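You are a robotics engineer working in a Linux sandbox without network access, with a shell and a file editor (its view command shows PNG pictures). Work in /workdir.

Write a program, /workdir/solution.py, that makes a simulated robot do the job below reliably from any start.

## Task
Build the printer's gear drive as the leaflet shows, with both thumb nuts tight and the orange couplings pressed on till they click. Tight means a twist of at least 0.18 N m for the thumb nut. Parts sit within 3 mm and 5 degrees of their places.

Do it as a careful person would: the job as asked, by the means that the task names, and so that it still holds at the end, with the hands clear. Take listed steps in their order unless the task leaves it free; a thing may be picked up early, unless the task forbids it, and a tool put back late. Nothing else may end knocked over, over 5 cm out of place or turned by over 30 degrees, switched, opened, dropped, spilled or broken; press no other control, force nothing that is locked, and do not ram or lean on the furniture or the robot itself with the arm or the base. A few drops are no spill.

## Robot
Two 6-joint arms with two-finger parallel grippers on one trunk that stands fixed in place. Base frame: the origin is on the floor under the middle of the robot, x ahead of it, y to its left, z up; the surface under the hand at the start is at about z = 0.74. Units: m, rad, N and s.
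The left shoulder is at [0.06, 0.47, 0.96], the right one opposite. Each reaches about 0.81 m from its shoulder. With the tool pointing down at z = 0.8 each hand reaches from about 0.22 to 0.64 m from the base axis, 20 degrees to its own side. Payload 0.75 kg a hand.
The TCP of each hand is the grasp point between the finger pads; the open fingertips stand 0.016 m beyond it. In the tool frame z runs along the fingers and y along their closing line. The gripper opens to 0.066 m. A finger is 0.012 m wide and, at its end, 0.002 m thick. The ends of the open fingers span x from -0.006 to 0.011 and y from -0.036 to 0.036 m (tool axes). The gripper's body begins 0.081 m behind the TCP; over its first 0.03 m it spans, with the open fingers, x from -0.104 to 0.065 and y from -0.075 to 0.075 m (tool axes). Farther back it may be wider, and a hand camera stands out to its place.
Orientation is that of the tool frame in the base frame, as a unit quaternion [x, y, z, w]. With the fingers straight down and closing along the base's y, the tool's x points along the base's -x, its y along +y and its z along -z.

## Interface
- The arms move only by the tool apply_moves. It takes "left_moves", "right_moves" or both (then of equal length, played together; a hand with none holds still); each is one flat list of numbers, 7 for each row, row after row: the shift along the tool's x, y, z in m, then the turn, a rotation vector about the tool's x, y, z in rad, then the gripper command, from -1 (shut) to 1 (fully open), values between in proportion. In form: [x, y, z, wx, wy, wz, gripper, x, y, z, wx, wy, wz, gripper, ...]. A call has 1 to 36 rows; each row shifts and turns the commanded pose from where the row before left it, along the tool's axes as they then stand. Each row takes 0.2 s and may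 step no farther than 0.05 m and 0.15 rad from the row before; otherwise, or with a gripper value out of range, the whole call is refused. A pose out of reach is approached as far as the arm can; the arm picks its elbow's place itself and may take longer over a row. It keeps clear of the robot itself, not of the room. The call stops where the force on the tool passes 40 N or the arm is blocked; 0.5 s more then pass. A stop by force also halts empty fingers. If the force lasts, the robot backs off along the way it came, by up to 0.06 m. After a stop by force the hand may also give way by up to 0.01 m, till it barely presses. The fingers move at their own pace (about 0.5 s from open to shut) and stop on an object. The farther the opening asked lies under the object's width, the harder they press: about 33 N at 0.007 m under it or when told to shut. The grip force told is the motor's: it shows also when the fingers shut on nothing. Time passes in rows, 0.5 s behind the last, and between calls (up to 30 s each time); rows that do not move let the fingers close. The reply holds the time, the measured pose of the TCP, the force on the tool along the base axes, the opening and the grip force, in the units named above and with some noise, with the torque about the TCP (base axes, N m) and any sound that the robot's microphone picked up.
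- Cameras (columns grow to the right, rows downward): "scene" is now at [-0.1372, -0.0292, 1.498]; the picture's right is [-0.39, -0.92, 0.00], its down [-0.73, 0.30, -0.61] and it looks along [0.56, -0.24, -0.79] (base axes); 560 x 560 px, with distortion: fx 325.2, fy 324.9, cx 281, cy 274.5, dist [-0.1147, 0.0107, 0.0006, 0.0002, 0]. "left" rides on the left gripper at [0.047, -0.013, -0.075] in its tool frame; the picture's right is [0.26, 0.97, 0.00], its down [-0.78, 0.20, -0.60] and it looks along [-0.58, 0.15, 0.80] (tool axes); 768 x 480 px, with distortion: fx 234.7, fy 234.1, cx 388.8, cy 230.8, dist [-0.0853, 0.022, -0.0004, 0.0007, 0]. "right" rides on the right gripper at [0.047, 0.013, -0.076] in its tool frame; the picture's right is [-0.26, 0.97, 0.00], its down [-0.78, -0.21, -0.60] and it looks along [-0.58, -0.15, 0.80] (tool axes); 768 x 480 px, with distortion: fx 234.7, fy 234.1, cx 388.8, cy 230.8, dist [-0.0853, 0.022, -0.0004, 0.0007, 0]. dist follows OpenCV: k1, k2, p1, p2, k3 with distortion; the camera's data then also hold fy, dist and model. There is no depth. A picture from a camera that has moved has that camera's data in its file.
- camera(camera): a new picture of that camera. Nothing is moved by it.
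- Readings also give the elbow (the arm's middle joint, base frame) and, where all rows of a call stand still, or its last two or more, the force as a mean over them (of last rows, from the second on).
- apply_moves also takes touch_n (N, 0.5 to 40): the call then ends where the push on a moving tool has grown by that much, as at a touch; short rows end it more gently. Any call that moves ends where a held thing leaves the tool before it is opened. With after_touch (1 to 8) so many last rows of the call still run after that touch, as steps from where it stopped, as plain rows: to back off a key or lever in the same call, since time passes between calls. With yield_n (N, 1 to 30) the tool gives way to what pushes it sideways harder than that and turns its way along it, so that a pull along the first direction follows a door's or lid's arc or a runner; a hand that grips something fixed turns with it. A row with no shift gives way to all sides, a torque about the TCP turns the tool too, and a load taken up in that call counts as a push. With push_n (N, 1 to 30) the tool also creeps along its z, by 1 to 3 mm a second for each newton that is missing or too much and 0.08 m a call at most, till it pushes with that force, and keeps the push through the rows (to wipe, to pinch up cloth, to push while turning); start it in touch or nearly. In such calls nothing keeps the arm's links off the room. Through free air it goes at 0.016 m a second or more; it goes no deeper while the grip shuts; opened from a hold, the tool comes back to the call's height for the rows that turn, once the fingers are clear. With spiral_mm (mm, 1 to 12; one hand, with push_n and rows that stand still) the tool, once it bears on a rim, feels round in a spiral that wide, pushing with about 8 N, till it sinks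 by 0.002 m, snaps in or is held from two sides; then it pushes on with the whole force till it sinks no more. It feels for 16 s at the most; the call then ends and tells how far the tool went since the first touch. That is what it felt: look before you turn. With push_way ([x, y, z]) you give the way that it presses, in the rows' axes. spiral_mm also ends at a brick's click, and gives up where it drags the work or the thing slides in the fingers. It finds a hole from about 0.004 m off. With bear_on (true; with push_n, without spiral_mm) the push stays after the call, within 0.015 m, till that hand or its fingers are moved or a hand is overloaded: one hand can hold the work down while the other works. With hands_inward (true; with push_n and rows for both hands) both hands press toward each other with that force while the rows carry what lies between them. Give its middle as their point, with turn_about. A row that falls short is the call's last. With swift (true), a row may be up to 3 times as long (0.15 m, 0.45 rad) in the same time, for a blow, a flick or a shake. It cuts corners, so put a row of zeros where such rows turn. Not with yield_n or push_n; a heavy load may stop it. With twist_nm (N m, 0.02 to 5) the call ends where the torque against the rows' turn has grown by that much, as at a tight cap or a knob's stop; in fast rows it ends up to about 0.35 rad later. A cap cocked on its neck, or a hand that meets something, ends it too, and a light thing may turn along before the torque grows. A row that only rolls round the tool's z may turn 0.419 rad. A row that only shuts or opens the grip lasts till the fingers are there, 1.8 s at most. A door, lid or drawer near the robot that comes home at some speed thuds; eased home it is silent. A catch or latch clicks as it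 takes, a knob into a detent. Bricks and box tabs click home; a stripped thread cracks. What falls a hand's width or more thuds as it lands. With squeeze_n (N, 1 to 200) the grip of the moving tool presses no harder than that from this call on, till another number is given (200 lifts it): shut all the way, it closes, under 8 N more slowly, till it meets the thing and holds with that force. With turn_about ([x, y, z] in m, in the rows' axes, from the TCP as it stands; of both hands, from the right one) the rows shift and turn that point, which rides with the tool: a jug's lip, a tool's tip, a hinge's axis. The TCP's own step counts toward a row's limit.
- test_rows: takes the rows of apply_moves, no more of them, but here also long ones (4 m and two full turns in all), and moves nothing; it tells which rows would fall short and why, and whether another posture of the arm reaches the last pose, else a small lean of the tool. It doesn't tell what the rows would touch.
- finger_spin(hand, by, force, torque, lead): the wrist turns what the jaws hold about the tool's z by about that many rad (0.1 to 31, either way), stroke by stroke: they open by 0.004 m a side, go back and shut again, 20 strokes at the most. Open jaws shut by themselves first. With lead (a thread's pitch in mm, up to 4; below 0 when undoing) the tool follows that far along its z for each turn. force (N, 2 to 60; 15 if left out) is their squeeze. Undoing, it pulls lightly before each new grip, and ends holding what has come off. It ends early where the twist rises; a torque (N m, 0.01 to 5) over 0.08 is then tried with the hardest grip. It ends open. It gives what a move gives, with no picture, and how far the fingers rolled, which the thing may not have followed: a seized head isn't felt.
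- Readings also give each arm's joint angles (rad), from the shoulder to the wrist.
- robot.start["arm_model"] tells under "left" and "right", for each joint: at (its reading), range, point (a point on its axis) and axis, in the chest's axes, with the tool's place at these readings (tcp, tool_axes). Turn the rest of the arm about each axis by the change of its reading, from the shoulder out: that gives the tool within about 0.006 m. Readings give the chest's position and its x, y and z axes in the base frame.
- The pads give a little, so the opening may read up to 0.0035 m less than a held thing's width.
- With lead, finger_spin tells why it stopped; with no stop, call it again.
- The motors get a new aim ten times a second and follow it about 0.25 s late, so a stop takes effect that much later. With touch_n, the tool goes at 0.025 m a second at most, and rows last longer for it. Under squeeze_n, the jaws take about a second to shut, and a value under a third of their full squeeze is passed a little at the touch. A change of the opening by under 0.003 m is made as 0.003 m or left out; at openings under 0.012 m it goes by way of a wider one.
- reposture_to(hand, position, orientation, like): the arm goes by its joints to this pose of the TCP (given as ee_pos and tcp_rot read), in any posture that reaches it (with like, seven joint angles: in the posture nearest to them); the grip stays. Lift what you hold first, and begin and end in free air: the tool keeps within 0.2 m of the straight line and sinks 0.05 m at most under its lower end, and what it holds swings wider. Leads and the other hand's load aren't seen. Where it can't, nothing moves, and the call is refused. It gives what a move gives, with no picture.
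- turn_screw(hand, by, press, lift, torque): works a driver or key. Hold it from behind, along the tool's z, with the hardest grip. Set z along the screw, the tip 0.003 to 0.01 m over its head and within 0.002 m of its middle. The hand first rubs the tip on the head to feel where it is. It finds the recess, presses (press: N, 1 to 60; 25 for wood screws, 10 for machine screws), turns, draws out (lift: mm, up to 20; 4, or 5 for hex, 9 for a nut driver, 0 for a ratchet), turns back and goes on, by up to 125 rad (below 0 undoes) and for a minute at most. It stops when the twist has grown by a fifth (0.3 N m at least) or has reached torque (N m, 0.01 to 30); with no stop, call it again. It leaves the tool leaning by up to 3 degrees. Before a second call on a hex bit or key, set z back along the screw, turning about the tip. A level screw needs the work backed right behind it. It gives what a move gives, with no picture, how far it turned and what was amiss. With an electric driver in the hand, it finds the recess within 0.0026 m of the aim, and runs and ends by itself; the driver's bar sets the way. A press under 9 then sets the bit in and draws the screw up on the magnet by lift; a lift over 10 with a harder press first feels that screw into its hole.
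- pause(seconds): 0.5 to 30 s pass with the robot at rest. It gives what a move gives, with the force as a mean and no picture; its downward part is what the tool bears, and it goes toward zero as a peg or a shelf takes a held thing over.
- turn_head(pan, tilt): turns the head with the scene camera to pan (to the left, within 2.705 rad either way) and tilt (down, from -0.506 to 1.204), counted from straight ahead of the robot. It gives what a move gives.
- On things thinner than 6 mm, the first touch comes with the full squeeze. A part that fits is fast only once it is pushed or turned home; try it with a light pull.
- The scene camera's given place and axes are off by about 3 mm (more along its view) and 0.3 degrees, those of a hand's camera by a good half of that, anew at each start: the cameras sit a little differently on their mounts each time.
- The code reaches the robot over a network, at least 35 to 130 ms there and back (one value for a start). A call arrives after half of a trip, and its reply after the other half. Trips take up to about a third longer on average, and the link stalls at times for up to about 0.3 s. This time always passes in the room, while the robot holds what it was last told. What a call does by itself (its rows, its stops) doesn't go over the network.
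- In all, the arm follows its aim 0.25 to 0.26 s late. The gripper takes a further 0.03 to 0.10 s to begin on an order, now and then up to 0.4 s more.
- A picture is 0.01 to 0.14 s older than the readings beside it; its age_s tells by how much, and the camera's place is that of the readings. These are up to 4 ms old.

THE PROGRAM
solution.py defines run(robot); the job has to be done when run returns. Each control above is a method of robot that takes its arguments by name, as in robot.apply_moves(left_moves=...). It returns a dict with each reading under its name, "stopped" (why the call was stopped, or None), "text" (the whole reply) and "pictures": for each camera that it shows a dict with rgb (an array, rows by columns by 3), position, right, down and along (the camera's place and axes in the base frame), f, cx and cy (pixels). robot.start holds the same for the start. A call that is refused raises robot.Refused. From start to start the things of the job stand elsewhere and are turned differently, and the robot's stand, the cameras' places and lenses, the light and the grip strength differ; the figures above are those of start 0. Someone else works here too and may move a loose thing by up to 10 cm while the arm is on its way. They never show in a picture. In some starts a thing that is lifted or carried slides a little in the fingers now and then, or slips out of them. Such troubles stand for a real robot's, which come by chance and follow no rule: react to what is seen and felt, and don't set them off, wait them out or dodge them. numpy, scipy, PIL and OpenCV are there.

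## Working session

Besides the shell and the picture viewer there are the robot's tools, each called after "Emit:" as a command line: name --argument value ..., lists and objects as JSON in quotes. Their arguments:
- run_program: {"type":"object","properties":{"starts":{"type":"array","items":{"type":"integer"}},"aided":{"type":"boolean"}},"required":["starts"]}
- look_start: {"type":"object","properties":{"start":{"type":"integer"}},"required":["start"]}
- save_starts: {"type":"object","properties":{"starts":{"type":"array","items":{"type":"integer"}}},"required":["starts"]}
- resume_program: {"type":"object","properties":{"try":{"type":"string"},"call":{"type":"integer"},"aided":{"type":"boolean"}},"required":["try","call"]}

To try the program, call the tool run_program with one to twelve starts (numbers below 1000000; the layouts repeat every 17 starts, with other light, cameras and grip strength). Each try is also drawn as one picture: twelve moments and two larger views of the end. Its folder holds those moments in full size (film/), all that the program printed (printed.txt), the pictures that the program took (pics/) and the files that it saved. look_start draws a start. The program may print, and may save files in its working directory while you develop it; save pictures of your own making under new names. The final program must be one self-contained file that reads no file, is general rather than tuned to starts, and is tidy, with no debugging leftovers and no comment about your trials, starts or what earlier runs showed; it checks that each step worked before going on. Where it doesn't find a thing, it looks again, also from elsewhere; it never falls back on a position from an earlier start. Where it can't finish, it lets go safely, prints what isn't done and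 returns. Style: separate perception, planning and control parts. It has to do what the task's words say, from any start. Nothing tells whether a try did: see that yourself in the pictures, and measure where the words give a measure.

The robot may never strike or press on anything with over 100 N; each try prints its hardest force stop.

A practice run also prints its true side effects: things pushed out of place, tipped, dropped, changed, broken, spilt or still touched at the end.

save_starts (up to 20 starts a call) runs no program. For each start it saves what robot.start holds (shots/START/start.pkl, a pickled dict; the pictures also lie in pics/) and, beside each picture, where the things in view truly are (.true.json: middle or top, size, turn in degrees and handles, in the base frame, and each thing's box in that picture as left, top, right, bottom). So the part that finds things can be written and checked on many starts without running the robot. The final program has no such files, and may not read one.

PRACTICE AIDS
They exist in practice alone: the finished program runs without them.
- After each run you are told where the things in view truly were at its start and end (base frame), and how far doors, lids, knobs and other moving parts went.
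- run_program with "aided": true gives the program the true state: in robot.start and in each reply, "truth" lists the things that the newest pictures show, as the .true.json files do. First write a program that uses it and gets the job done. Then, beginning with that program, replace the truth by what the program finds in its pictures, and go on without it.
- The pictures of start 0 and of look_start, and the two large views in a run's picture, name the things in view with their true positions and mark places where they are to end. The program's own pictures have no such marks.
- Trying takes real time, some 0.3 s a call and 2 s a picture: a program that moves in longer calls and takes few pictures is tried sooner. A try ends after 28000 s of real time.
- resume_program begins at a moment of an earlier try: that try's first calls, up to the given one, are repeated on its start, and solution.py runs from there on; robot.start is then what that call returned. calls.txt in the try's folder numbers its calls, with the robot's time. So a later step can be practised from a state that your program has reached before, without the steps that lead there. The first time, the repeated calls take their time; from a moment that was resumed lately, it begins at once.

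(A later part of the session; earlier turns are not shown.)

View /workdir/w/a.png

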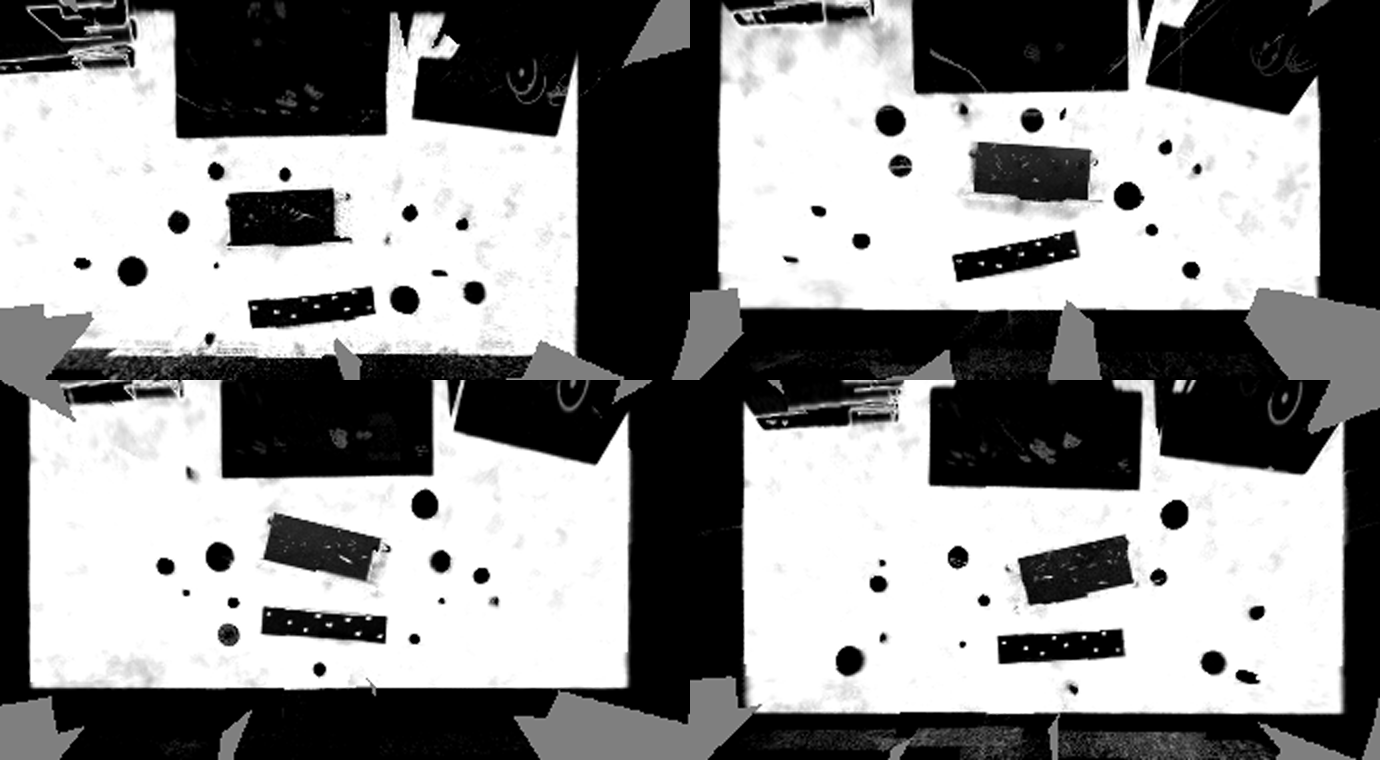

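View /workdir/w/b.png

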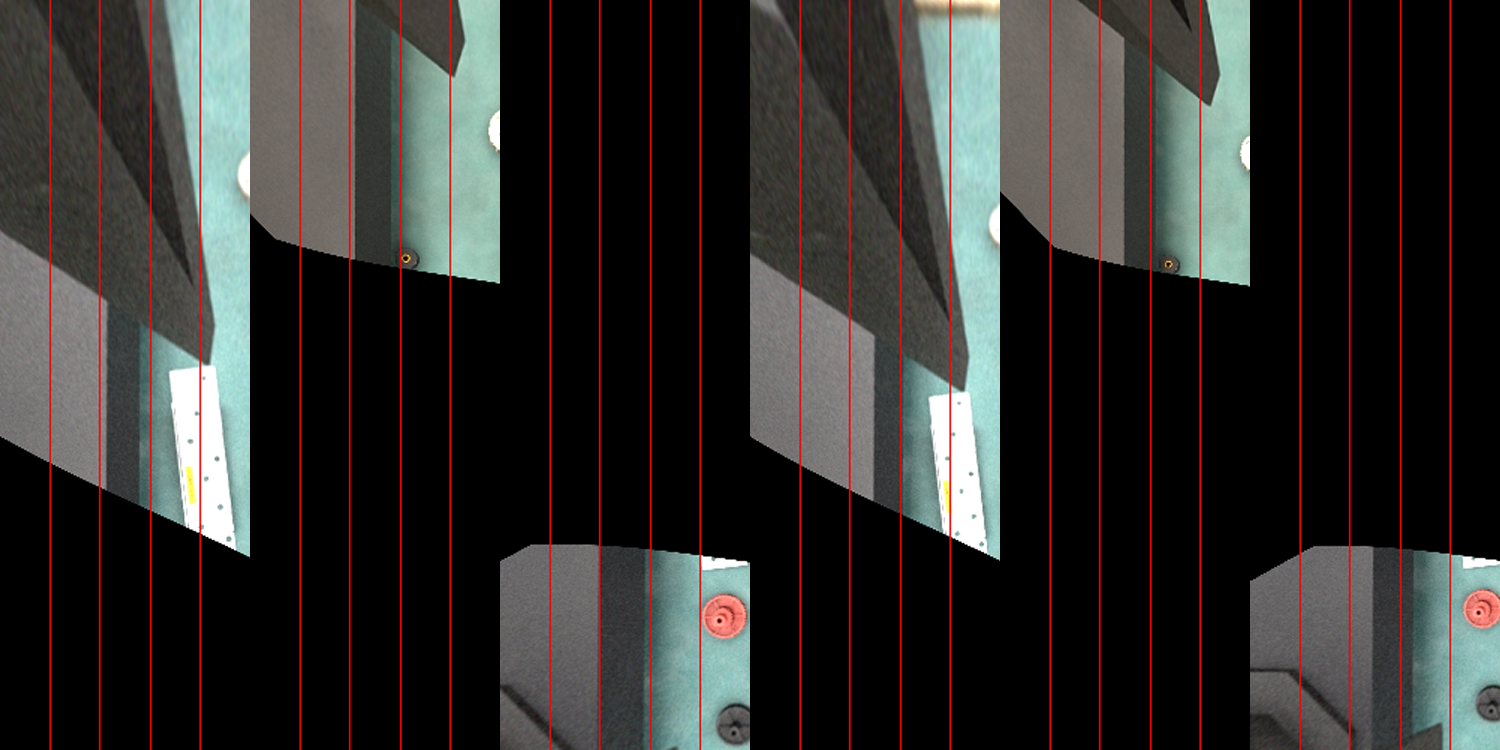

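```bash
cd /workdir; ls; ls src w runs; wc -l src/*; cat w/build.py; cat src/10_head* src/20_geometry* src/30_model*
```

```text
pics
runs
shots
solution.py
src
start0
w
runs:
002_start0
003_start0
003_start11
004_start0
004_start11
005_start0
005_start11
006_start0
006_start11
007_start0
008_start0
009_start0
009_start17
010_start0
010_start17
011_start0
012_start0
013_start0
013_start5
013_start9
014_start9
015_start101
015_start102
015_start103
015_start104
015_start105
015_start106
015_start107
015_start108
015_start109
016_start110
016_start111
016_start112
016_start113
016_start114
016_start115
016_start116
016_start117

src:
10_head.py
20_geometry.py
30_model.py
40_view.py
42_sheets.py
45_calibration.py
50_parts.py
60_plan.py
70_arm.py

w:
003_start0.fit
003_start0.png
003_start11.fit
003_start11.png
006.pkl
__pycache__
a.png
an1.py
an2.py
b.png
base.py
build.py
cal1.py
cal101.pkl
cal102.pkl
cal103.pkl
cal104.pkl
cal105.pkl
cal106.pkl
cal107.pkl
cal108.pkl
cal109.pkl
cal110.pkl
cal111.pkl
cal112.pkl
cal113.pkl
cal114.pkl
cal115.pkl
cal116.pkl
cal117.pkl
cal2.py
cov.py
dev.py
dev0.py
e1.py
e2.py
e3.py
e4.py
e5.py
e6.py
exlib.py
fing.py
fing2.py
fing3.py
geo1.py
lay.py
leaf.png
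lib.py
m0.png
m1.png
m101.png
m110.png
m2.png
mont.py
o1.txt
o2.txt
off.py
plot.py
rows101.pkl
rows110.pkl
sv.py
sv2.py
sv3.py
t1.py
t2.py
truths.pkl
   22 src/10_head.py
  169 src/20_geometry.py
  103 src/30_model.py
  220 src/40_view.py
   91 src/42_sheets.py
   81 src/45_calibration.py
  126 src/50_parts.py
   30 src/60_plan.py
  157 src/70_arm.py
  999 total
import glob,sys
parts=[open(f).read().strip('\n') for f in sorted(glob.glob('/workdir/src/*.py'))]
lib='\n\n\n'.join(parts)+'\n'
open('/workdir/w/lib.py','w').write(lib)
extra=''.join('\n\n'+open(f).read() for f in sys.argv[1:])
open('/workdir/solution.py','w').write(lib+extra)
compile(lib+extra,'solution.py','exec')
"""Assembles the printer's gear drive as its leaflet shows.

The file has five parts: geometry helpers, the models of the work and the hand,
perception, planning and control. The job itself, step by step, is at the end.
"""
from copy import copy
from dataclasses import dataclass, field
from functools import cached_property

import cv2
import numpy as np
from scipy import ndimage
from scipy.optimize import least_squares
from scipy.spatial.transform import Rotation

MM = 0.001
DEG = np.pi / 180
UP = np.array([0.0, 0.0, 1.0])


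class Trouble(Exception):
    """A step did not work out; the message says what was seen or felt."""
# =============================================================================
# Geometry: poses are 4 x 4 matrices, twists are [shift, rotation vector]
# =============================================================================

def unit(vector):
    return vector / np.linalg.norm(vector, axis=-1, keepdims=True)


def wrap(angle):
    return (angle + np.pi) % (2 * np.pi) - np.pi


def rotation(rotvec):
    return cv2.Rodrigues(np.array(rotvec, float))[0]


def make_pose(position=(0, 0, 0), axes=None):
    pose = np.eye(4)
    pose[:3, 3] = position
    if axes is not None:
        pose[:3, :3] = axes
    return pose


def nearest_rotation(matrix):
    u, _, vt = np.linalg.svd(np.array(matrix, float))
    return u @ vt


def level_pose(x, y, z, yaw=0.0):
    return make_pose((x, y, z), rotation(UP * yaw))


def yaw_of(pose):
    return np.arctan2(pose[1, 0], pose[0, 0])


def from_twist(twist):
    return make_pose(twist[:3], rotation(twist[3:]))


def to_twist(pose):
    return np.r_[pose[:3, 3], Rotation.from_matrix(pose[:3, :3]).as_rotvec()]


def pose_error(target, pose):
    """The shift and the turn, in base axes, that take the pose to the target."""
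    return np.r_[target[:3, 3] - pose[:3, 3], Rotation.from_matrix(target[:3, :3] @ pose[:3, :3].T).as_rotvec()]


def inverse(pose):
    return make_pose(-pose[:3, :3].T @ pose[:3, 3], pose[:3, :3].T)


def transform(pose, points):
    return np.asarray(points, float) @ pose[:3, :3].T + pose[:3, 3]


def shifted(pose, shift):
    return make_pose(pose[:3, 3] + shift, pose[:3, :3])


def raised(pose, height):
    return shifted(pose, UP * height)


def at_height(pose, z):
    return raised(pose, z - pose[2, 3])


def turn_about(point, rotvec):
    axes = rotation(rotvec)
    return make_pose(point - axes @ point, axes)


def turn_between(source, target):
    """The shortest rotation vector that takes one unit vector to another."""
    normal = np.cross(source, target)
    size = np.linalg.norm(normal)
    return normal if size < 1e-9 else normal / size * np.arctan2(size, source @ target)


def blend(start, end, share):
    turn = to_twist(inverse(start) @ end)[3:]
    return make_pose(start[:3, 3] + share * (end[:3, 3] - start[:3, 3]),
                     start[:3, :3] @ rotation(share * turn))


def circle(count):
    angles = np.arange(count) * 2 * np.pi / count
    return np.c_[np.cos(angles), np.sin(angles), np.zeros(count)]


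def box_corners(xs, ys, zs):
    return np.array([(x, y, z) for x in xs for y in ys for z in zs], float)


def heading_to(source, target):
    return np.arctan2(target[1] - source[1], target[0] - source[0])


def hand_axes(heading, lean=0.0, sway=0.0):
    """The axes of a hand that points down. Its camera faces the heading, and a lean swings its tips that way."""
    return rotation(UP * heading) @ rotation([0, -lean, 0]) @ rotation([sway, 0, 0]) @ np.diag([-1.0, 1, -1])


class Chain:
    """The kinematics of one arm, from the model that the robot tells."""

    JOINTS = [0, 1, 3, 4, 5, 6]
    BENT = np.array([0.0, 0.5, 1.3, 0.0, 1.2, 0.0])
    SPARE_STRETCH = 12 * MM

    def __init__(self, model, chest):
        self.rest = np.array(model["at"])[self.JOINTS]
        self.limits = np.array(model["range"])[self.JOINTS]
        self.axes = unit(np.array(model["axis"])[self.JOINTS]) @ chest[:3, :3].T
        self.points = transform(chest, np.array(model["point"])[self.JOINTS])
        self.tool = chest @ make_pose(model["tcp"], nearest_rotation(np.transpose(model["tool_axes"])))
        self.span = np.linalg.norm(self.points[[2, 4]] - self.points[[1, 2]], axis=1).sum() - self.SPARE_STRETCH
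        self.hand_length = np.linalg.norm(self.tool[:3, 3] - self.points[4])

    @property
    def shoulder(self):
        return self.points[1]

    def forward(self, joints):
        """The tool's pose, and its Jacobian in base axes."""
        pose, axes, points = np.eye(4), [], []
        for axis, point, angle in zip(self.axes, self.points, joints - self.rest):
            axes.append(pose[:3, :3] @ axis)
            points.append(transform(pose, point))
            pose = pose @ turn_about(point, axis * angle)
        pose = pose @ self.tool
        return pose, np.hstack([np.cross(axes, pose[:3, 3] - points), axes]).T

    def pose(self, joints):
        return self.forward(joints)[0]

    def solve(self, target, joints):
        """The joint angles near the given ones that reach the target, or come nearest to it."""
        joints = np.array(joints, float)
        for _ in range(40):
            pose, jacobian = self.forward(joints)
            miss = pose_error(target, pose)
            if np.abs(miss).max() < 1e-5:
                break
            step = np.linalg.solve(jacobian.T @ jacobian + 1e-5 * np.eye(6), jacobian.T @ miss)
            joints += step / max(1.0, np.abs(step).max() / 0.3)
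        return joints

    def spare_reach(self, pose):
        """How much farther the arm could stretch with its tool at this pose."""
        return self.span - np.linalg.norm(pose[:3, 3] - self.hand_length * pose[:3, 2] - self.shoulder)

    def posture(self, pose):
        """The joint angles for a pose, with the elbow up and the wrist least rolled."""
        azimuth = heading_to(self.shoulder, pose[:3, 3] - self.hand_length * pose[:3, 2])
        joints = self.BENT + [azimuth * self.axes[0, 2], 0, 0, 0, 0, 0]
        unrolled, jacobian = self.forward(joints)
        sine = np.cross(unrolled[:3, 1], pose[:3, 1]) @ jacobian[3:, 5]
        joints[5] = np.arctan2(sine, unrolled[:3, 1] @ pose[:3, 1])
        return self.solve(pose, joints)

    def within_reach(self, pose):
        """The pose, drawn in toward the shoulder as far as is needed to reach it."""
        wrist = pose[:3, 3] - self.hand_length * pose[:3, 2] - self.shoulder
        excess = np.linalg.norm(wrist[:2]) - np.sqrt(self.span ** 2 - wrist[2] ** 2)
        return shifted(pose, -max(excess, 0) * unit(wrist * [1, 1, 0]))
# =============================================================================
# Models: the hand, and the drive as the leaflet shows it
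# =============================================================================

TABLE_Z = 0.74
TRAVEL_Z = 0.875
FULL_OPENING = 0.066
FINGERTIP_Z = 15.6 * MM

# The finger's edge as the hand's camera sees it: down its front, along its end and up its back.
# The y of these points counts outward from the finger's pad.
FINGER_EDGE = np.array([(15.85, 18.86, -22), (9.02, 0.2, 15.57), (-0.79, -0.27, 14.44), (-12.66, 3.06, -18)]) * MM
FINGER_PIECES = [piece * MM for piece in (
    np.vstack([box_corners((-1, 9), (0, 0.3), (15.6,)), box_corners((-20, 18.4), (3.5, 26.4), (-38,))]),
    np.array([(18.6 + 9.6 * x, y, -51.3 + 9.6 * z) for x, z, _ in circle(8) for y in (10, 26)]),
    np.vstack([box_corners((-20, 15), (4, 24), (-38,)), box_corners((-24, 22), (7, 24), (-62,))]),
    box_corners((-24, 22), (7, 25), (-62, -78)))]

# The plate's frame: the middle of its top face, x along it, y to the back.
PLATE_Z = TABLE_Z + 34 * MM
PLATE_HALF = np.array([130, 55]) * MM
PINION = np.array([-95, -25, 10]) * MM
PIN_RADIUS = 3 * MM
BORE_RADIUS = 3.3 * MM


@dataclass(frozen=True)
class Kind:
    """A kind of round part. Its frame is the middle of its foot."""
    name: str
    steps: tuple  # (radius, top) of each cylinder, from the foot up, in mm
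    tint: tuple  # red and blue against green, and brightness, as logarithms relative to the mat
    tip_height: float  # where the fingertips take it, in mm above its foot
    has_bore: bool = True

    @property
    def stack(self):
        tops = [top for _, top in self.steps]
        return [(radius * MM, low * MM, top * MM) for (radius, top), low in zip(self.steps, [0] + tops)]

    @property
    def radius(self):
        return self.steps[0][0] * MM

    @property
    def height(self):
        return self.steps[-1][1] * MM

    @property
    def grip_width(self):
        return 2 * self.steps[-1][0] * MM


SPACER = Kind("brass spacer", ((7, 30),), (0.27, -0.66, -0.5), 6)
BLUE = Kind("blue gear", ((13.7, 17), (6.5, 27)), (-0.03, 0.42, -0.48), 18.5)
RED = Kind("red gear", ((26.6, 8), (12.7, 17), (6.5, 27)), (0.92, -0.06, -0.54), 18.5)
WHITE = Kind("white gear", ((28.6, 8), (11.7, 17), (6.5, 27)), (0.27, -0.03, 0.40), 18.5)
YELLOW = Kind("yellow gear", ((15.6, 8), (6.5, 18)), (0.40, -0.57, 0.27), 9.5)
GREEN = Kind("green gear", ((22.6, 8), (6.5, 18)), (-0.16, -0.24, 0.0), 9.5)
BLACK = Kind("black gear", ((24.6, 8), (6.5, 18)), (0.27, 0.02, -0.80), 9.5)
NUT = Kind("thumb nut", ((13, 14),), (0.26, 0.01, -0.44), 4)
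COUPLING = Kind("orange coupling", ((10, 15),), (0.76, -0.67, -0.1), 4, has_bore=False)
TINT_SPREAD = np.array([0.07, 0.12, 0.22])
KINDS = (SPACER, BLUE, RED, WHITE, YELLOW, GREEN, BLACK, NUT, COUPLING)


@dataclass(frozen=True)
class Seat:
    """Where a part belongs, in mm in the plate's frame: on a pin, with its foot at a height."""
    name: str
    kind: Kind
    place: tuple
    foot: float
    pin_top: float

    @property
    def pose(self):
        return make_pose(np.r_[self.place, self.foot] * MM)


STUDS = ((-113, 13), (113, -13))
DRUM_SHAFT, FUSER_SHAFT = (-37.36, -12.22), (69.15, -11.11)
SPACER_SEATS = [Seat("spacer at the pinion's end", SPACER, STUDS[0], 0, 41),
                Seat("spacer at the other end", SPACER, STUDS[1], 0, 41)]
LOWER_SEATS = [Seat("blue gear", BLUE, (10.65, 1.6), 1.5, 34),
               Seat("red gear", RED, (47.3, 14.94), 1.5, 34),
               Seat("white gear", WHITE, (-70.25, -0.25), 1.5, 34)]
UPPER_SEATS = [Seat("middle yellow gear", YELLOW, (-12.29, 17.66), 10.5, 34),
               Seat("outer yellow gear", YELLOW, (87.65, 20.93), 10.5, 34),
               Seat("green gear", GREEN, FUSER_SHAFT, 10.5, 42),
               Seat("black gear", BLACK, DRUM_SHAFT, 10.5, 42)]
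NUT_SEATS = [Seat("thumb nut at the pinion's end", NUT, STUDS[0], 32, 41),
             Seat("thumb nut at the other end", NUT, STUDS[1], 32, 41)]
COUPLING_SEATS = [Seat("coupling of the black gear", COUPLING, DRUM_SHAFT, 33, 42),
                  Seat("coupling of the green gear", COUPLING, FUSER_SHAFT, 33, 42)]
PINNED_SEATS = SPACER_SEATS + LOWER_SEATS + UPPER_SEATS

# The cover's frame: the middle of its top face, with the plate's axes.
COVER_HALF = np.array([126, 28]) * MM
COVER_THICKNESS = 2 * MM
COVER_SEAT = make_pose((0, 0, 32 * MM))
FLANGE_HALF_LENGTH, FLANGE_HEIGHT = 80 * MM, 9 * MM
COVER_LABEL = np.array([16, -18, 0]) * MM
```

```bash
cd /workdir; cat src/40_view* src/42_sheets* src/45_calibration*
```

```text
# =============================================================================
# Perception: pictures, edges and the fitting of models to them
# =============================================================================

EDGE_NOISE = 0.7


class View:
    """A picture of a hand's camera. Its pose is that of the camera in the room."""

    def __init__(self, picture):
        self.rgb = np.ascontiguousarray(picture["rgb"])
        self.focal = np.array([picture["f"], picture.get("fy", picture["f"])])
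        self.centre = np.array([picture["cx"], picture["cy"]])
        self.distortion = np.array(picture.get("dist", np.zeros(5)), float)
        axes = nearest_rotation(np.transpose([picture["right"], picture["down"], picture["along"]]))
        self.read_pose = make_pose(picture["position"], axes)
        self.pose = self.read_pose
        self.joints = None
        self.smooth = cv2.GaussianBlur(self.rgb.astype(np.float32), (0, 0), 0.7)
        self.hidden = np.zeros(self.rgb.shape[:2], bool)

    @cached_property
    def tint(self):
        """For each pixel: red and blue against green, and brightness, as logarithms relative to the mat."""
        pixels = self.smooth[::4, ::4][~self.hidden[::4, ::4]]
        red, green, blue = pixels.T
        teal = (red < 0.92 * green) & (red > 0.55 * green) & (blue > 0.75 * green) & (blue < 1.2 * green) & (green > 45)
        mat = np.median(pixels[teal], axis=0) if teal.sum() > 200 else np.array([100.0, 130.0, 120.0])
        usual = np.array([75.0, 112.0, 105.0], np.float32)
        change = np.log(self.smooth * (usual / mat).astype(np.float32) + 10) - np.log(usual + 10)
        return np.dstack([change[..., 0] - change[..., 1], change[..., 2] - change[..., 1], change[..., 1]])

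    @cached_property
    def off_mat(self):
        """From 0 for a pixel of the mat, in light or shade, to 1 for one that surely is something else."""
        return np.clip(np.hypot(self.tint[..., 0], self.tint[..., 1]) / 0.2 - 0.15, 0, 1)

    def project(self, points):
        """The pixels of points that are given in the camera's frame."""
        depth = np.maximum(points[..., 2:], np.linalg.norm(points[..., :2], axis=-1, keepdims=True) / 2.4)
        x, y = np.moveaxis(points[..., :2] / np.maximum(depth, 1e-6), -1, 0)
        k1, k2, p1, p2, k3 = self.distortion
        r2 = x * x + y * y
        radial = 1 + r2 * (k1 + r2 * (k2 + r2 * k3))
        bent = np.stack([x * radial + 2 * p1 * x * y + p2 * (r2 + 2 * x * x),
                         y * radial + p1 * (r2 + 2 * y * y) + 2 * p2 * x * y], axis=-1)
        return bent * self.focal + self.centre

    def pixels_of(self, points):
        """The pixels of points that are given in the room's frame."""
        return self.project(transform(inverse(self.pose), points))

    def rays(self, pixels):
        matrix = np.array([[self.focal[0], 0, self.centre[0]], [0, self.focal[1], self.centre[1]], [0, 0, 1]])
        flat = cv2.undistortPointsIter(np.asarray(pixels, float).reshape(-1, 1, 2), matrix, self.distortion,
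                                       None, None, (cv2.TERM_CRITERIA_COUNT, 30, 0))[:, 0]
        return np.c_[flat, np.ones(len(flat))]

    def on_level(self, pixels, z):
        """Where the pixels' rays meet the level plane at that height."""
        rays = self.rays(pixels) @ self.pose[:3, :3].T
        reach = (z - self.pose[2, 3]) / np.minimum(rays[:, 2], -1e-3)
        return self.pose[:3, 3] + rays * reach[:, None]

    @staticmethod
    def sample(image, pixels, outside=np.nan):
        where = [pixels[..., 1], pixels[..., 0]]
        if image.ndim == 2:
            return ndimage.map_coordinates(image, where, order=1, cval=outside)
        return np.stack([ndimage.map_coordinates(image[..., k], where, order=1, cval=outside)
                         for k in range(image.shape[2])], axis=-1)

    def blocked(self, pixels, mask=None):
        """Which of the pixels lie outside the picture, behind the fingers or under the mask."""
        mask = self.hidden if mask is None else self.hidden | mask
        column, row = np.moveaxis(np.rint(pixels).astype(int), -1, 0)
        inside = (column >= 1) & (column < mask.shape[1] - 1) & (row >= 1) & (row < mask.shape[0] - 1)
        return ~inside | mask[np.where(inside, row, 0), np.where(inside, column, 0)]

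    def silhouette(self, solids, margin=0):
        """The mask of convex solids, each given by its corners in the camera's frame."""
        mask = np.zeros(self.hidden.shape, np.uint8)
        for corners in solids:
            if corners[:, 2].max() <= 0:
                continue
            if len(corners) <= 16:
                corners = ((corners[:, None] + corners[None]) / 2).reshape(-1, 3)
            outline = cv2.convexHull(np.rint(self.project(corners) * 8).astype(np.int32))
            cv2.fillConvexPoly(mask, outline, 1, shift=3)
        if margin:
            mask = cv2.dilate(mask, cv2.getStructuringElement(cv2.MORPH_ELLIPSE, (2 * margin + 1,) * 2))
        return mask > 0


def finger_points(points, side, opening):
    """Points of one finger in the tool's frame."""
    return np.c_[points[:, 0], side * (opening / 2 + points[:, 1]), points[:, 2]]


def finger_solids(opening):
    return [finger_points(piece, side, opening) for side in (-1, 1) for piece in FINGER_PIECES]


def image_normals(view, points, tangents, outward):
    """The pixels of outline points, and the outward normals of the outline there."""
    pixels = view.project(points)
    along = view.project(points + 1e-4 * tangents) - pixels
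    normals = unit(np.c_[along[:, 1], -along[:, 0]] + 1e-12)
    sense = np.sign(((view.project(points + 1e-4 * outward) - pixels) * normals).sum(axis=1))
    return pixels, normals * sense[:, None]


def find_steps(view, image, pixels, normals, reach, least, mask=None):
    """Finds along each normal where the image falls, or its colour changes, most steeply.

    Gives the offsets and which of them are valid."""
    offsets = np.arange(-reach - 1.5, reach + 1.51, 0.5)
    probes = pixels[:, None] + offsets[None, :, None] * normals[:, None]
    profiles = view.sample(image, probes)
    profiles[view.blocked(probes, mask)] = np.nan
    fall = profiles[:, :-4] - profiles[:, 4:]
    fall = np.nan_to_num(fall if image.ndim == 2 else np.linalg.norm(fall, axis=2), nan=-1.0)
    best = np.clip(fall.argmax(axis=1), 1, fall.shape[1] - 2)
    before, peak, after = (fall[np.arange(len(best)), best + k] for k in (-1, 0, 1))
    valid = (peak > least) & (peak >= before) & (peak >= after) & (before > 0) & (after > 0)
    fraction = 0.25 * (before - after) / np.minimum(before - 2 * peak + after, -1e-6)
    return offsets[best + 2] + np.where(valid, fraction, 0), valid


@dataclass
class Fit:
    """A model's pose in the camera's frame, and how well the picture bears it out."""
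    pose: np.ndarray
    information: np.ndarray
    inliers: int
    expected: int

    @property
    def support(self):
        return self.inliers / max(self.expected, 1)


def solve_pose(view, pose, points, targets, normals, prior, prior_information, tolerance, swell):
    """Moves the pose till the model's points lie on the found edges. Twists count in the model's frame.

    All edges may lie outward or inward alike, by about the swell in pixels."""
    information, misses, common = np.zeros((6, 6)), np.zeros(len(points)), 0.0
    for turn in range(6):
        seen = transform(pose, points)
        pixels = view.project(seen)
        misses = ((pixels - targets) * normals).sum(axis=1)
        slopes = np.stack([((view.project(seen + 1e-5 * axis) - pixels) * normals).sum(axis=1) / 1e-5
                           for axis in pose[:3, :3].T], axis=1)
        jacobian = np.hstack([slopes, np.cross(points, slopes)])
        scale = tolerance * (2 if turn < 2 and swell else 1)
        weights = 1 / (1 + ((misses - common) / scale) ** 2) ** 2 / EDGE_NOISE ** 2
        shares = weights * swell ** 2 / (weights.sum() * swell ** 2 + 1)
        common = shares @ misses
        misses = misses - common
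        information = jacobian.T @ (weights[:, None] * (jacobian - shares @ jacobian))
        pull = jacobian.T @ (weights * misses) + prior_information @ to_twist(inverse(prior) @ pose)
        pose = pose @ from_twist(-np.linalg.solve(information + prior_information, pull))
    return pose, information, misses


def fit_outline(view, image, outline, guess, prior_information, reaches, least, mask=None, swell=0.0, prior=None):
    """Fits a model to the places where the image falls off outward, from coarse to fine.

    outline(pose) gives the model's edge points with their tangents and outward directions."""
    prior = guess if prior is None else prior
    fit = Fit(guess, np.zeros((6, 6)), 0, 0)
    for reach in reaches:
        points, tangents, outward = outline(fit.pose)
        axes = fit.pose[:3, :3].T
        pixels, normals = image_normals(view, transform(fit.pose, points), tangents @ axes, outward @ axes)
        in_sight = ~view.blocked(pixels, mask)
        if in_sight.sum() < 6:
            return Fit(fit.pose, np.zeros((6, 6)), 0, int(in_sight.sum()))
        points, pixels, normals = points[in_sight], pixels[in_sight], normals[in_sight]
        offsets, valid = find_steps(view, image, pixels, normals, reach, least, mask)
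        targets = pixels + offsets[:, None] * normals
        pose, information, misses = solve_pose(view, fit.pose, points[valid], targets[valid], normals[valid],
                                               prior, prior_information, max(0.8, reach / 2), swell)
        fit = Fit(pose, information, int((np.abs(misses) < 0.9).sum()), len(points))
    return fit


def spread_information(shift, turn):
    """The information matrix of independent errors of these sizes, each a number or one for each axis."""
    return np.diag(1 / np.r_[np.broadcast_to(shift, 3), np.broadcast_to(turn, 3)] ** 2)


def locate_fingers(views, mount, opening):
    """The camera's true pose in the tool's frame, from the fingers' edges in pictures of the open hand."""
    view = copy(views[0])
    view.hidden = np.zeros_like(view.hidden)
    grey = np.median([np.log(v.smooth.mean(axis=2) + 8) for v in views], axis=0)
    shares = np.linspace(0.1, 0.85, 12)[:, None]
    points, tangents, outward = [], [], []
    for side in (-1, 1):
        corners = finger_points(FINGER_EDGE, side, opening)
        for start, end in zip(corners, corners[1:]):
            points.append(start + shares * (end - start))
            tangents.append(np.tile(unit(end - start), (len(shares), 1)))
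            outward.append(unit(points[-1] - corners.mean(axis=0)))
    edge = [np.vstack(rows) for rows in (points, tangents, outward)]
    tool = inverse(mount)
    pixels, normals = image_normals(view, transform(tool, edge[0]), *(rows @ tool[:3, :3].T for rows in edge[1:]))

    def contrast(shift):
        moved = view.project(transform(tool, edge[0] + shift))
        step = view.sample(grey, moved + 2 * normals) - view.sample(grey, moved - 2 * normals)
        return np.clip(step, -0.5, 0.5).sum()

    steps = np.arange(-6, 6.1, 1.0) * MM
    guess = tool @ make_pose(max(box_corners(steps, steps, steps[::3]), key=contrast))
    fit = fit_outline(view, -grey, lambda pose: edge, guess, spread_information(3 * MM, 1e-5), (3, 2, 2), 0.08,
                      prior=tool)
    return inverse(fit.pose), fit.support
# ---- the plate and the cover

GRID_STEP = 4 * MM
GRID = np.dstack(np.meshgrid(np.arange(0.10, 0.86, GRID_STEP), np.arange(-0.90, 0.48, GRID_STEP), indexing="ij"))


def from_above(view, z):
    """The picture's off-mat share at each cell of the grid at that height, and nan where it isn't well seen."""
    points = np.dstack([GRID, np.full(GRID.shape[:2], z)])
    pixels, sight = view.pixels_of(points), points - view.pose[:3, 3]
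    seen = ~view.blocked(pixels) & (np.hypot(sight[..., 0], sight[..., 1]) < -2.2 * sight[..., 2])
    return np.where(seen, view.sample(view.off_mat, pixels, 0), np.nan)


def find_sheet(views, half, z, avoid=None):
    """The rough pose of a level rectangle with mat all round it, up to half a turn, or None."""
    layers = np.array([from_above(view, z) for view in views])
    evidence = np.nansum(2 * layers - 1, axis=0) / np.maximum(np.isfinite(layers).sum(axis=0), 1)
    if avoid is not None:
        evidence[avoid] = np.minimum(evidence[avoid], 0)
    reach = int(np.hypot(*half) / GRID_STEP) + 6
    cells = np.dstack(np.mgrid[-reach:reach + 1, -reach:reach + 1]) * GRID_STEP
    best_score, best = 1.05, None
    for yaw in np.arange(0, np.pi, 3 * DEG):
        beyond = (np.abs(cells @ rotation(UP * yaw)[:2, :2]) - half).max(axis=2)
        inside, ring = beyond < -2 * MM, (beyond > 4 * MM) & (beyond < 18 * MM)
        scores = cv2.filter2D(evidence, -1, inside / inside.sum() - ring / ring.sum(), borderType=cv2.BORDER_CONSTANT)
        cell = np.unravel_index(scores.argmax(), scores.shape)
        if scores[cell] > best_score:
            best_score, best = scores[cell], level_pose(*GRID[cell], z, yaw)
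    return best


def turned_to_mark(views, pose, mark):
    """The pose, or the one half a turn from it, whichever has something yellow at the mark. None if unclear."""
    poses = [pose, pose @ level_pose(0, 0, 0, np.pi)]
    patch = mark + np.vstack([circle(8) * 2.5 * MM, circle(8) * 4.5 * MM])
    yellowness = []
    for option in poses:
        seen = [(view, view.pixels_of(transform(option, patch))) for view in views]
        values = [-view.sample(view.tint[..., 1], pixels).mean() for view, pixels in seen
                  if not view.blocked(pixels).any()]
        yellowness.append(np.median(values) if values else 0.0)
    return poses[int(np.argmax(yellowness))] if abs(yellowness[0] - yellowness[1]) > 0.12 else None


def rectangle_outline(half, step=2 * MM):
    points, outward = [], []
    for axis in (0, 1):
        for side in (-1, 1):
            for place in np.arange(step - half[1 - axis], half[1 - axis] - step / 2, step):
                point, normal = np.array([place, place, 0.0]), np.zeros(3)
                point[axis], normal[axis] = side * half[axis], side
                points.append(point)
                outward.append(normal)
    return np.array(points), np.cross(UP, outward), np.array(outward)


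def cover_outline():
    """The edges of the cover's ends, where it has no flanges, and the rims of its holes."""
    points, _, outward = rectangle_outline(COVER_HALF)
    ends = np.abs(points[:, 0]) > FLANGE_HALF_LENGTH + 15 * MM
    ring = circle(14)
    points = np.vstack([points[ends]] + [np.r_[seat.place, 0] * MM + ring * 3.8 * MM for seat in PINNED_SEATS])
    outward = np.vstack([outward[ends]] + [-ring] * len(PINNED_SEATS))
    return points, np.cross(UP, outward), outward


PLATE_OUTLINE = rectangle_outline(PLATE_HALF)
COVER_OUTLINE = cover_outline()


def fit_plate(view, guess, prior_information, reaches, mask=None):
    """The plate's pose in the camera's frame. Its bare metal stands out from the mat by its red."""
    return fit_outline(view, view.smooth[..., 0], lambda pose: PLATE_OUTLINE, guess, prior_information,
                       reaches, 6, mask)


def fit_cover(view, guess, prior_information, reaches, mask=None):
    return fit_outline(view, view.smooth[..., 0], lambda pose: COVER_OUTLINE, guess, prior_information,
                       reaches, 6, mask, swell=0.5)


def sheet_solid(pose, half, low, top):
    return transform(pose, box_corners((-half[0], half[0]), (-half[1], half[1]), (low, top)))


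def sheet_distance(pose, half, points):
    """How far level points lie outside a rectangle; below zero inside it."""
    beyond = np.abs((points[..., :2] - pose[:2, 3]) @ pose[:2, :2]) - half
    return np.linalg.norm(np.maximum(beyond, 0), axis=-1) + np.minimum(beyond.max(axis=-1), 0)
# ---- the arms' own errors

class Calibration:
    """How an arm truly stands, against its readings: an offset for each joint, and the camera's mount.

    Pictures cannot tell where the arm's base is. That is settled by the fingertips lying about where they are read.
    """

    SPREAD = np.array([0.3, 0.3, 4.0, 2.5, 4.0, 0.15, 0.15, 0.15]) * DEG
    PLATE_SPREAD = np.array([0.05, 0.05, 0.3])
    REPEATABILITY = np.diag(np.r_[[0.5 * MM] * 3, [0.12 * DEG] * 3] ** 2)
    USUAL_REACH = 0.45

    def __init__(self, chain, mount):
        self.told_chain = chain
        self.told_mount = self.finger_mount = mount
        self.usual_pose = make_pose(chain.shoulder + (self.USUAL_REACH, 0, -0.16), hand_axes(0))
        self.usual_joints = chain.posture(self.usual_pose)
        self.prior = self.posterior = (np.zeros(8), np.diag(1 / self.SPREAD))
        self.adopt(np.zeros(8))

    def _model(self, values):
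        chain = copy(self.told_chain)
        chain.rest = chain.rest - np.r_[0, values[:5]]
        ahead, aside, _ = (chain.pose(self.usual_joints) - self.usual_pose)[:3, 3]
        chain.rest[0] += aside / self.USUAL_REACH * chain.axes[0, 2]
        chain.points, chain.tool = chain.points - (ahead, 0, 0), shifted(chain.tool, (-ahead, 0, 0))
        return chain, turn_about(UP * FINGERTIP_Z, values[5:8]) @ self.finger_mount

    def adopt(self, values):
        self.values = values
        self.chain, self.mount = self._model(values)

    def place(self, view):
        view.pose = self.chain.pose(view.joints) @ self.mount

    def learn(self, sightings, plate):
        """Fits the offsets to sightings (view, fit) of a plate that stood still. Gives its pose and each miss."""
        whiteners = [np.linalg.cholesky(np.linalg.inv(
            np.linalg.inv(fit.information + spread_information(0.1, 1.0)) + self.REPEATABILITY)).T
            for _, fit in sightings]

        def moved_plate(values):
            return plate @ level_pose(*values[8:10], 0, values[10])

        def misses(values):
            (chain, mount), place = self._model(values), moved_plate(values)
            rows = [whiten @ to_twist(inverse(chain.pose(view.joints) @ mount @ fit.pose) @ place)
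                    for (view, fit), whiten in zip(sightings, whiteners)]
            return np.r_[np.ravel(rows), self.prior[1] @ (values[:8] - self.prior[0]), values[8:] / self.PLATE_SPREAD]

        result = least_squares(misses, np.r_[self.values, np.zeros(3)], x_scale=0.01, max_nfev=8)
        self.adopt(result.x[:8])
        covariance = np.linalg.inv(result.jac.T @ result.jac)[:8, :8]
        self.posterior = (self.values, np.linalg.cholesky(np.linalg.inv(covariance)).T)
        return moved_plate(result.x), np.linalg.norm(result.fun[:-11].reshape(-1, 6), axis=1)


def calibrate(calibration, views):
    """Learns an arm's offsets from its pictures of the plate. Gives the plate's pose up to half a turn, or None."""
    plate, sightings = None, []
    for view in views:
        calibration.place(view)
        guess = find_sheet([view], PLATE_HALF, PLATE_Z) if plate is None else plate
        if guess is None:
            continue
        reaches = (20, 12, 6, 3, 2, 2) if len(sightings) < 2 else (10, 6, 3, 2, 2)
        fit = fit_plate(view, inverse(view.pose) @ guess, spread_information(0.03, 0.15), reaches)
        if fit.support > 0.75 and fit.inliers > 120:
            sightings.append((view, fit))
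            plate, _ = calibration.learn(sightings, guess)
    while len(sightings) > 2:
        plate, misses = calibration.learn(sightings, plate)
        if misses.max() < 8:
            calibration.prior = calibration.posterior
            for view in views:
                calibration.place(view)
            return plate
        del sightings[misses.argmax()]
    calibration.adopt(calibration.prior[0])
    return None
```

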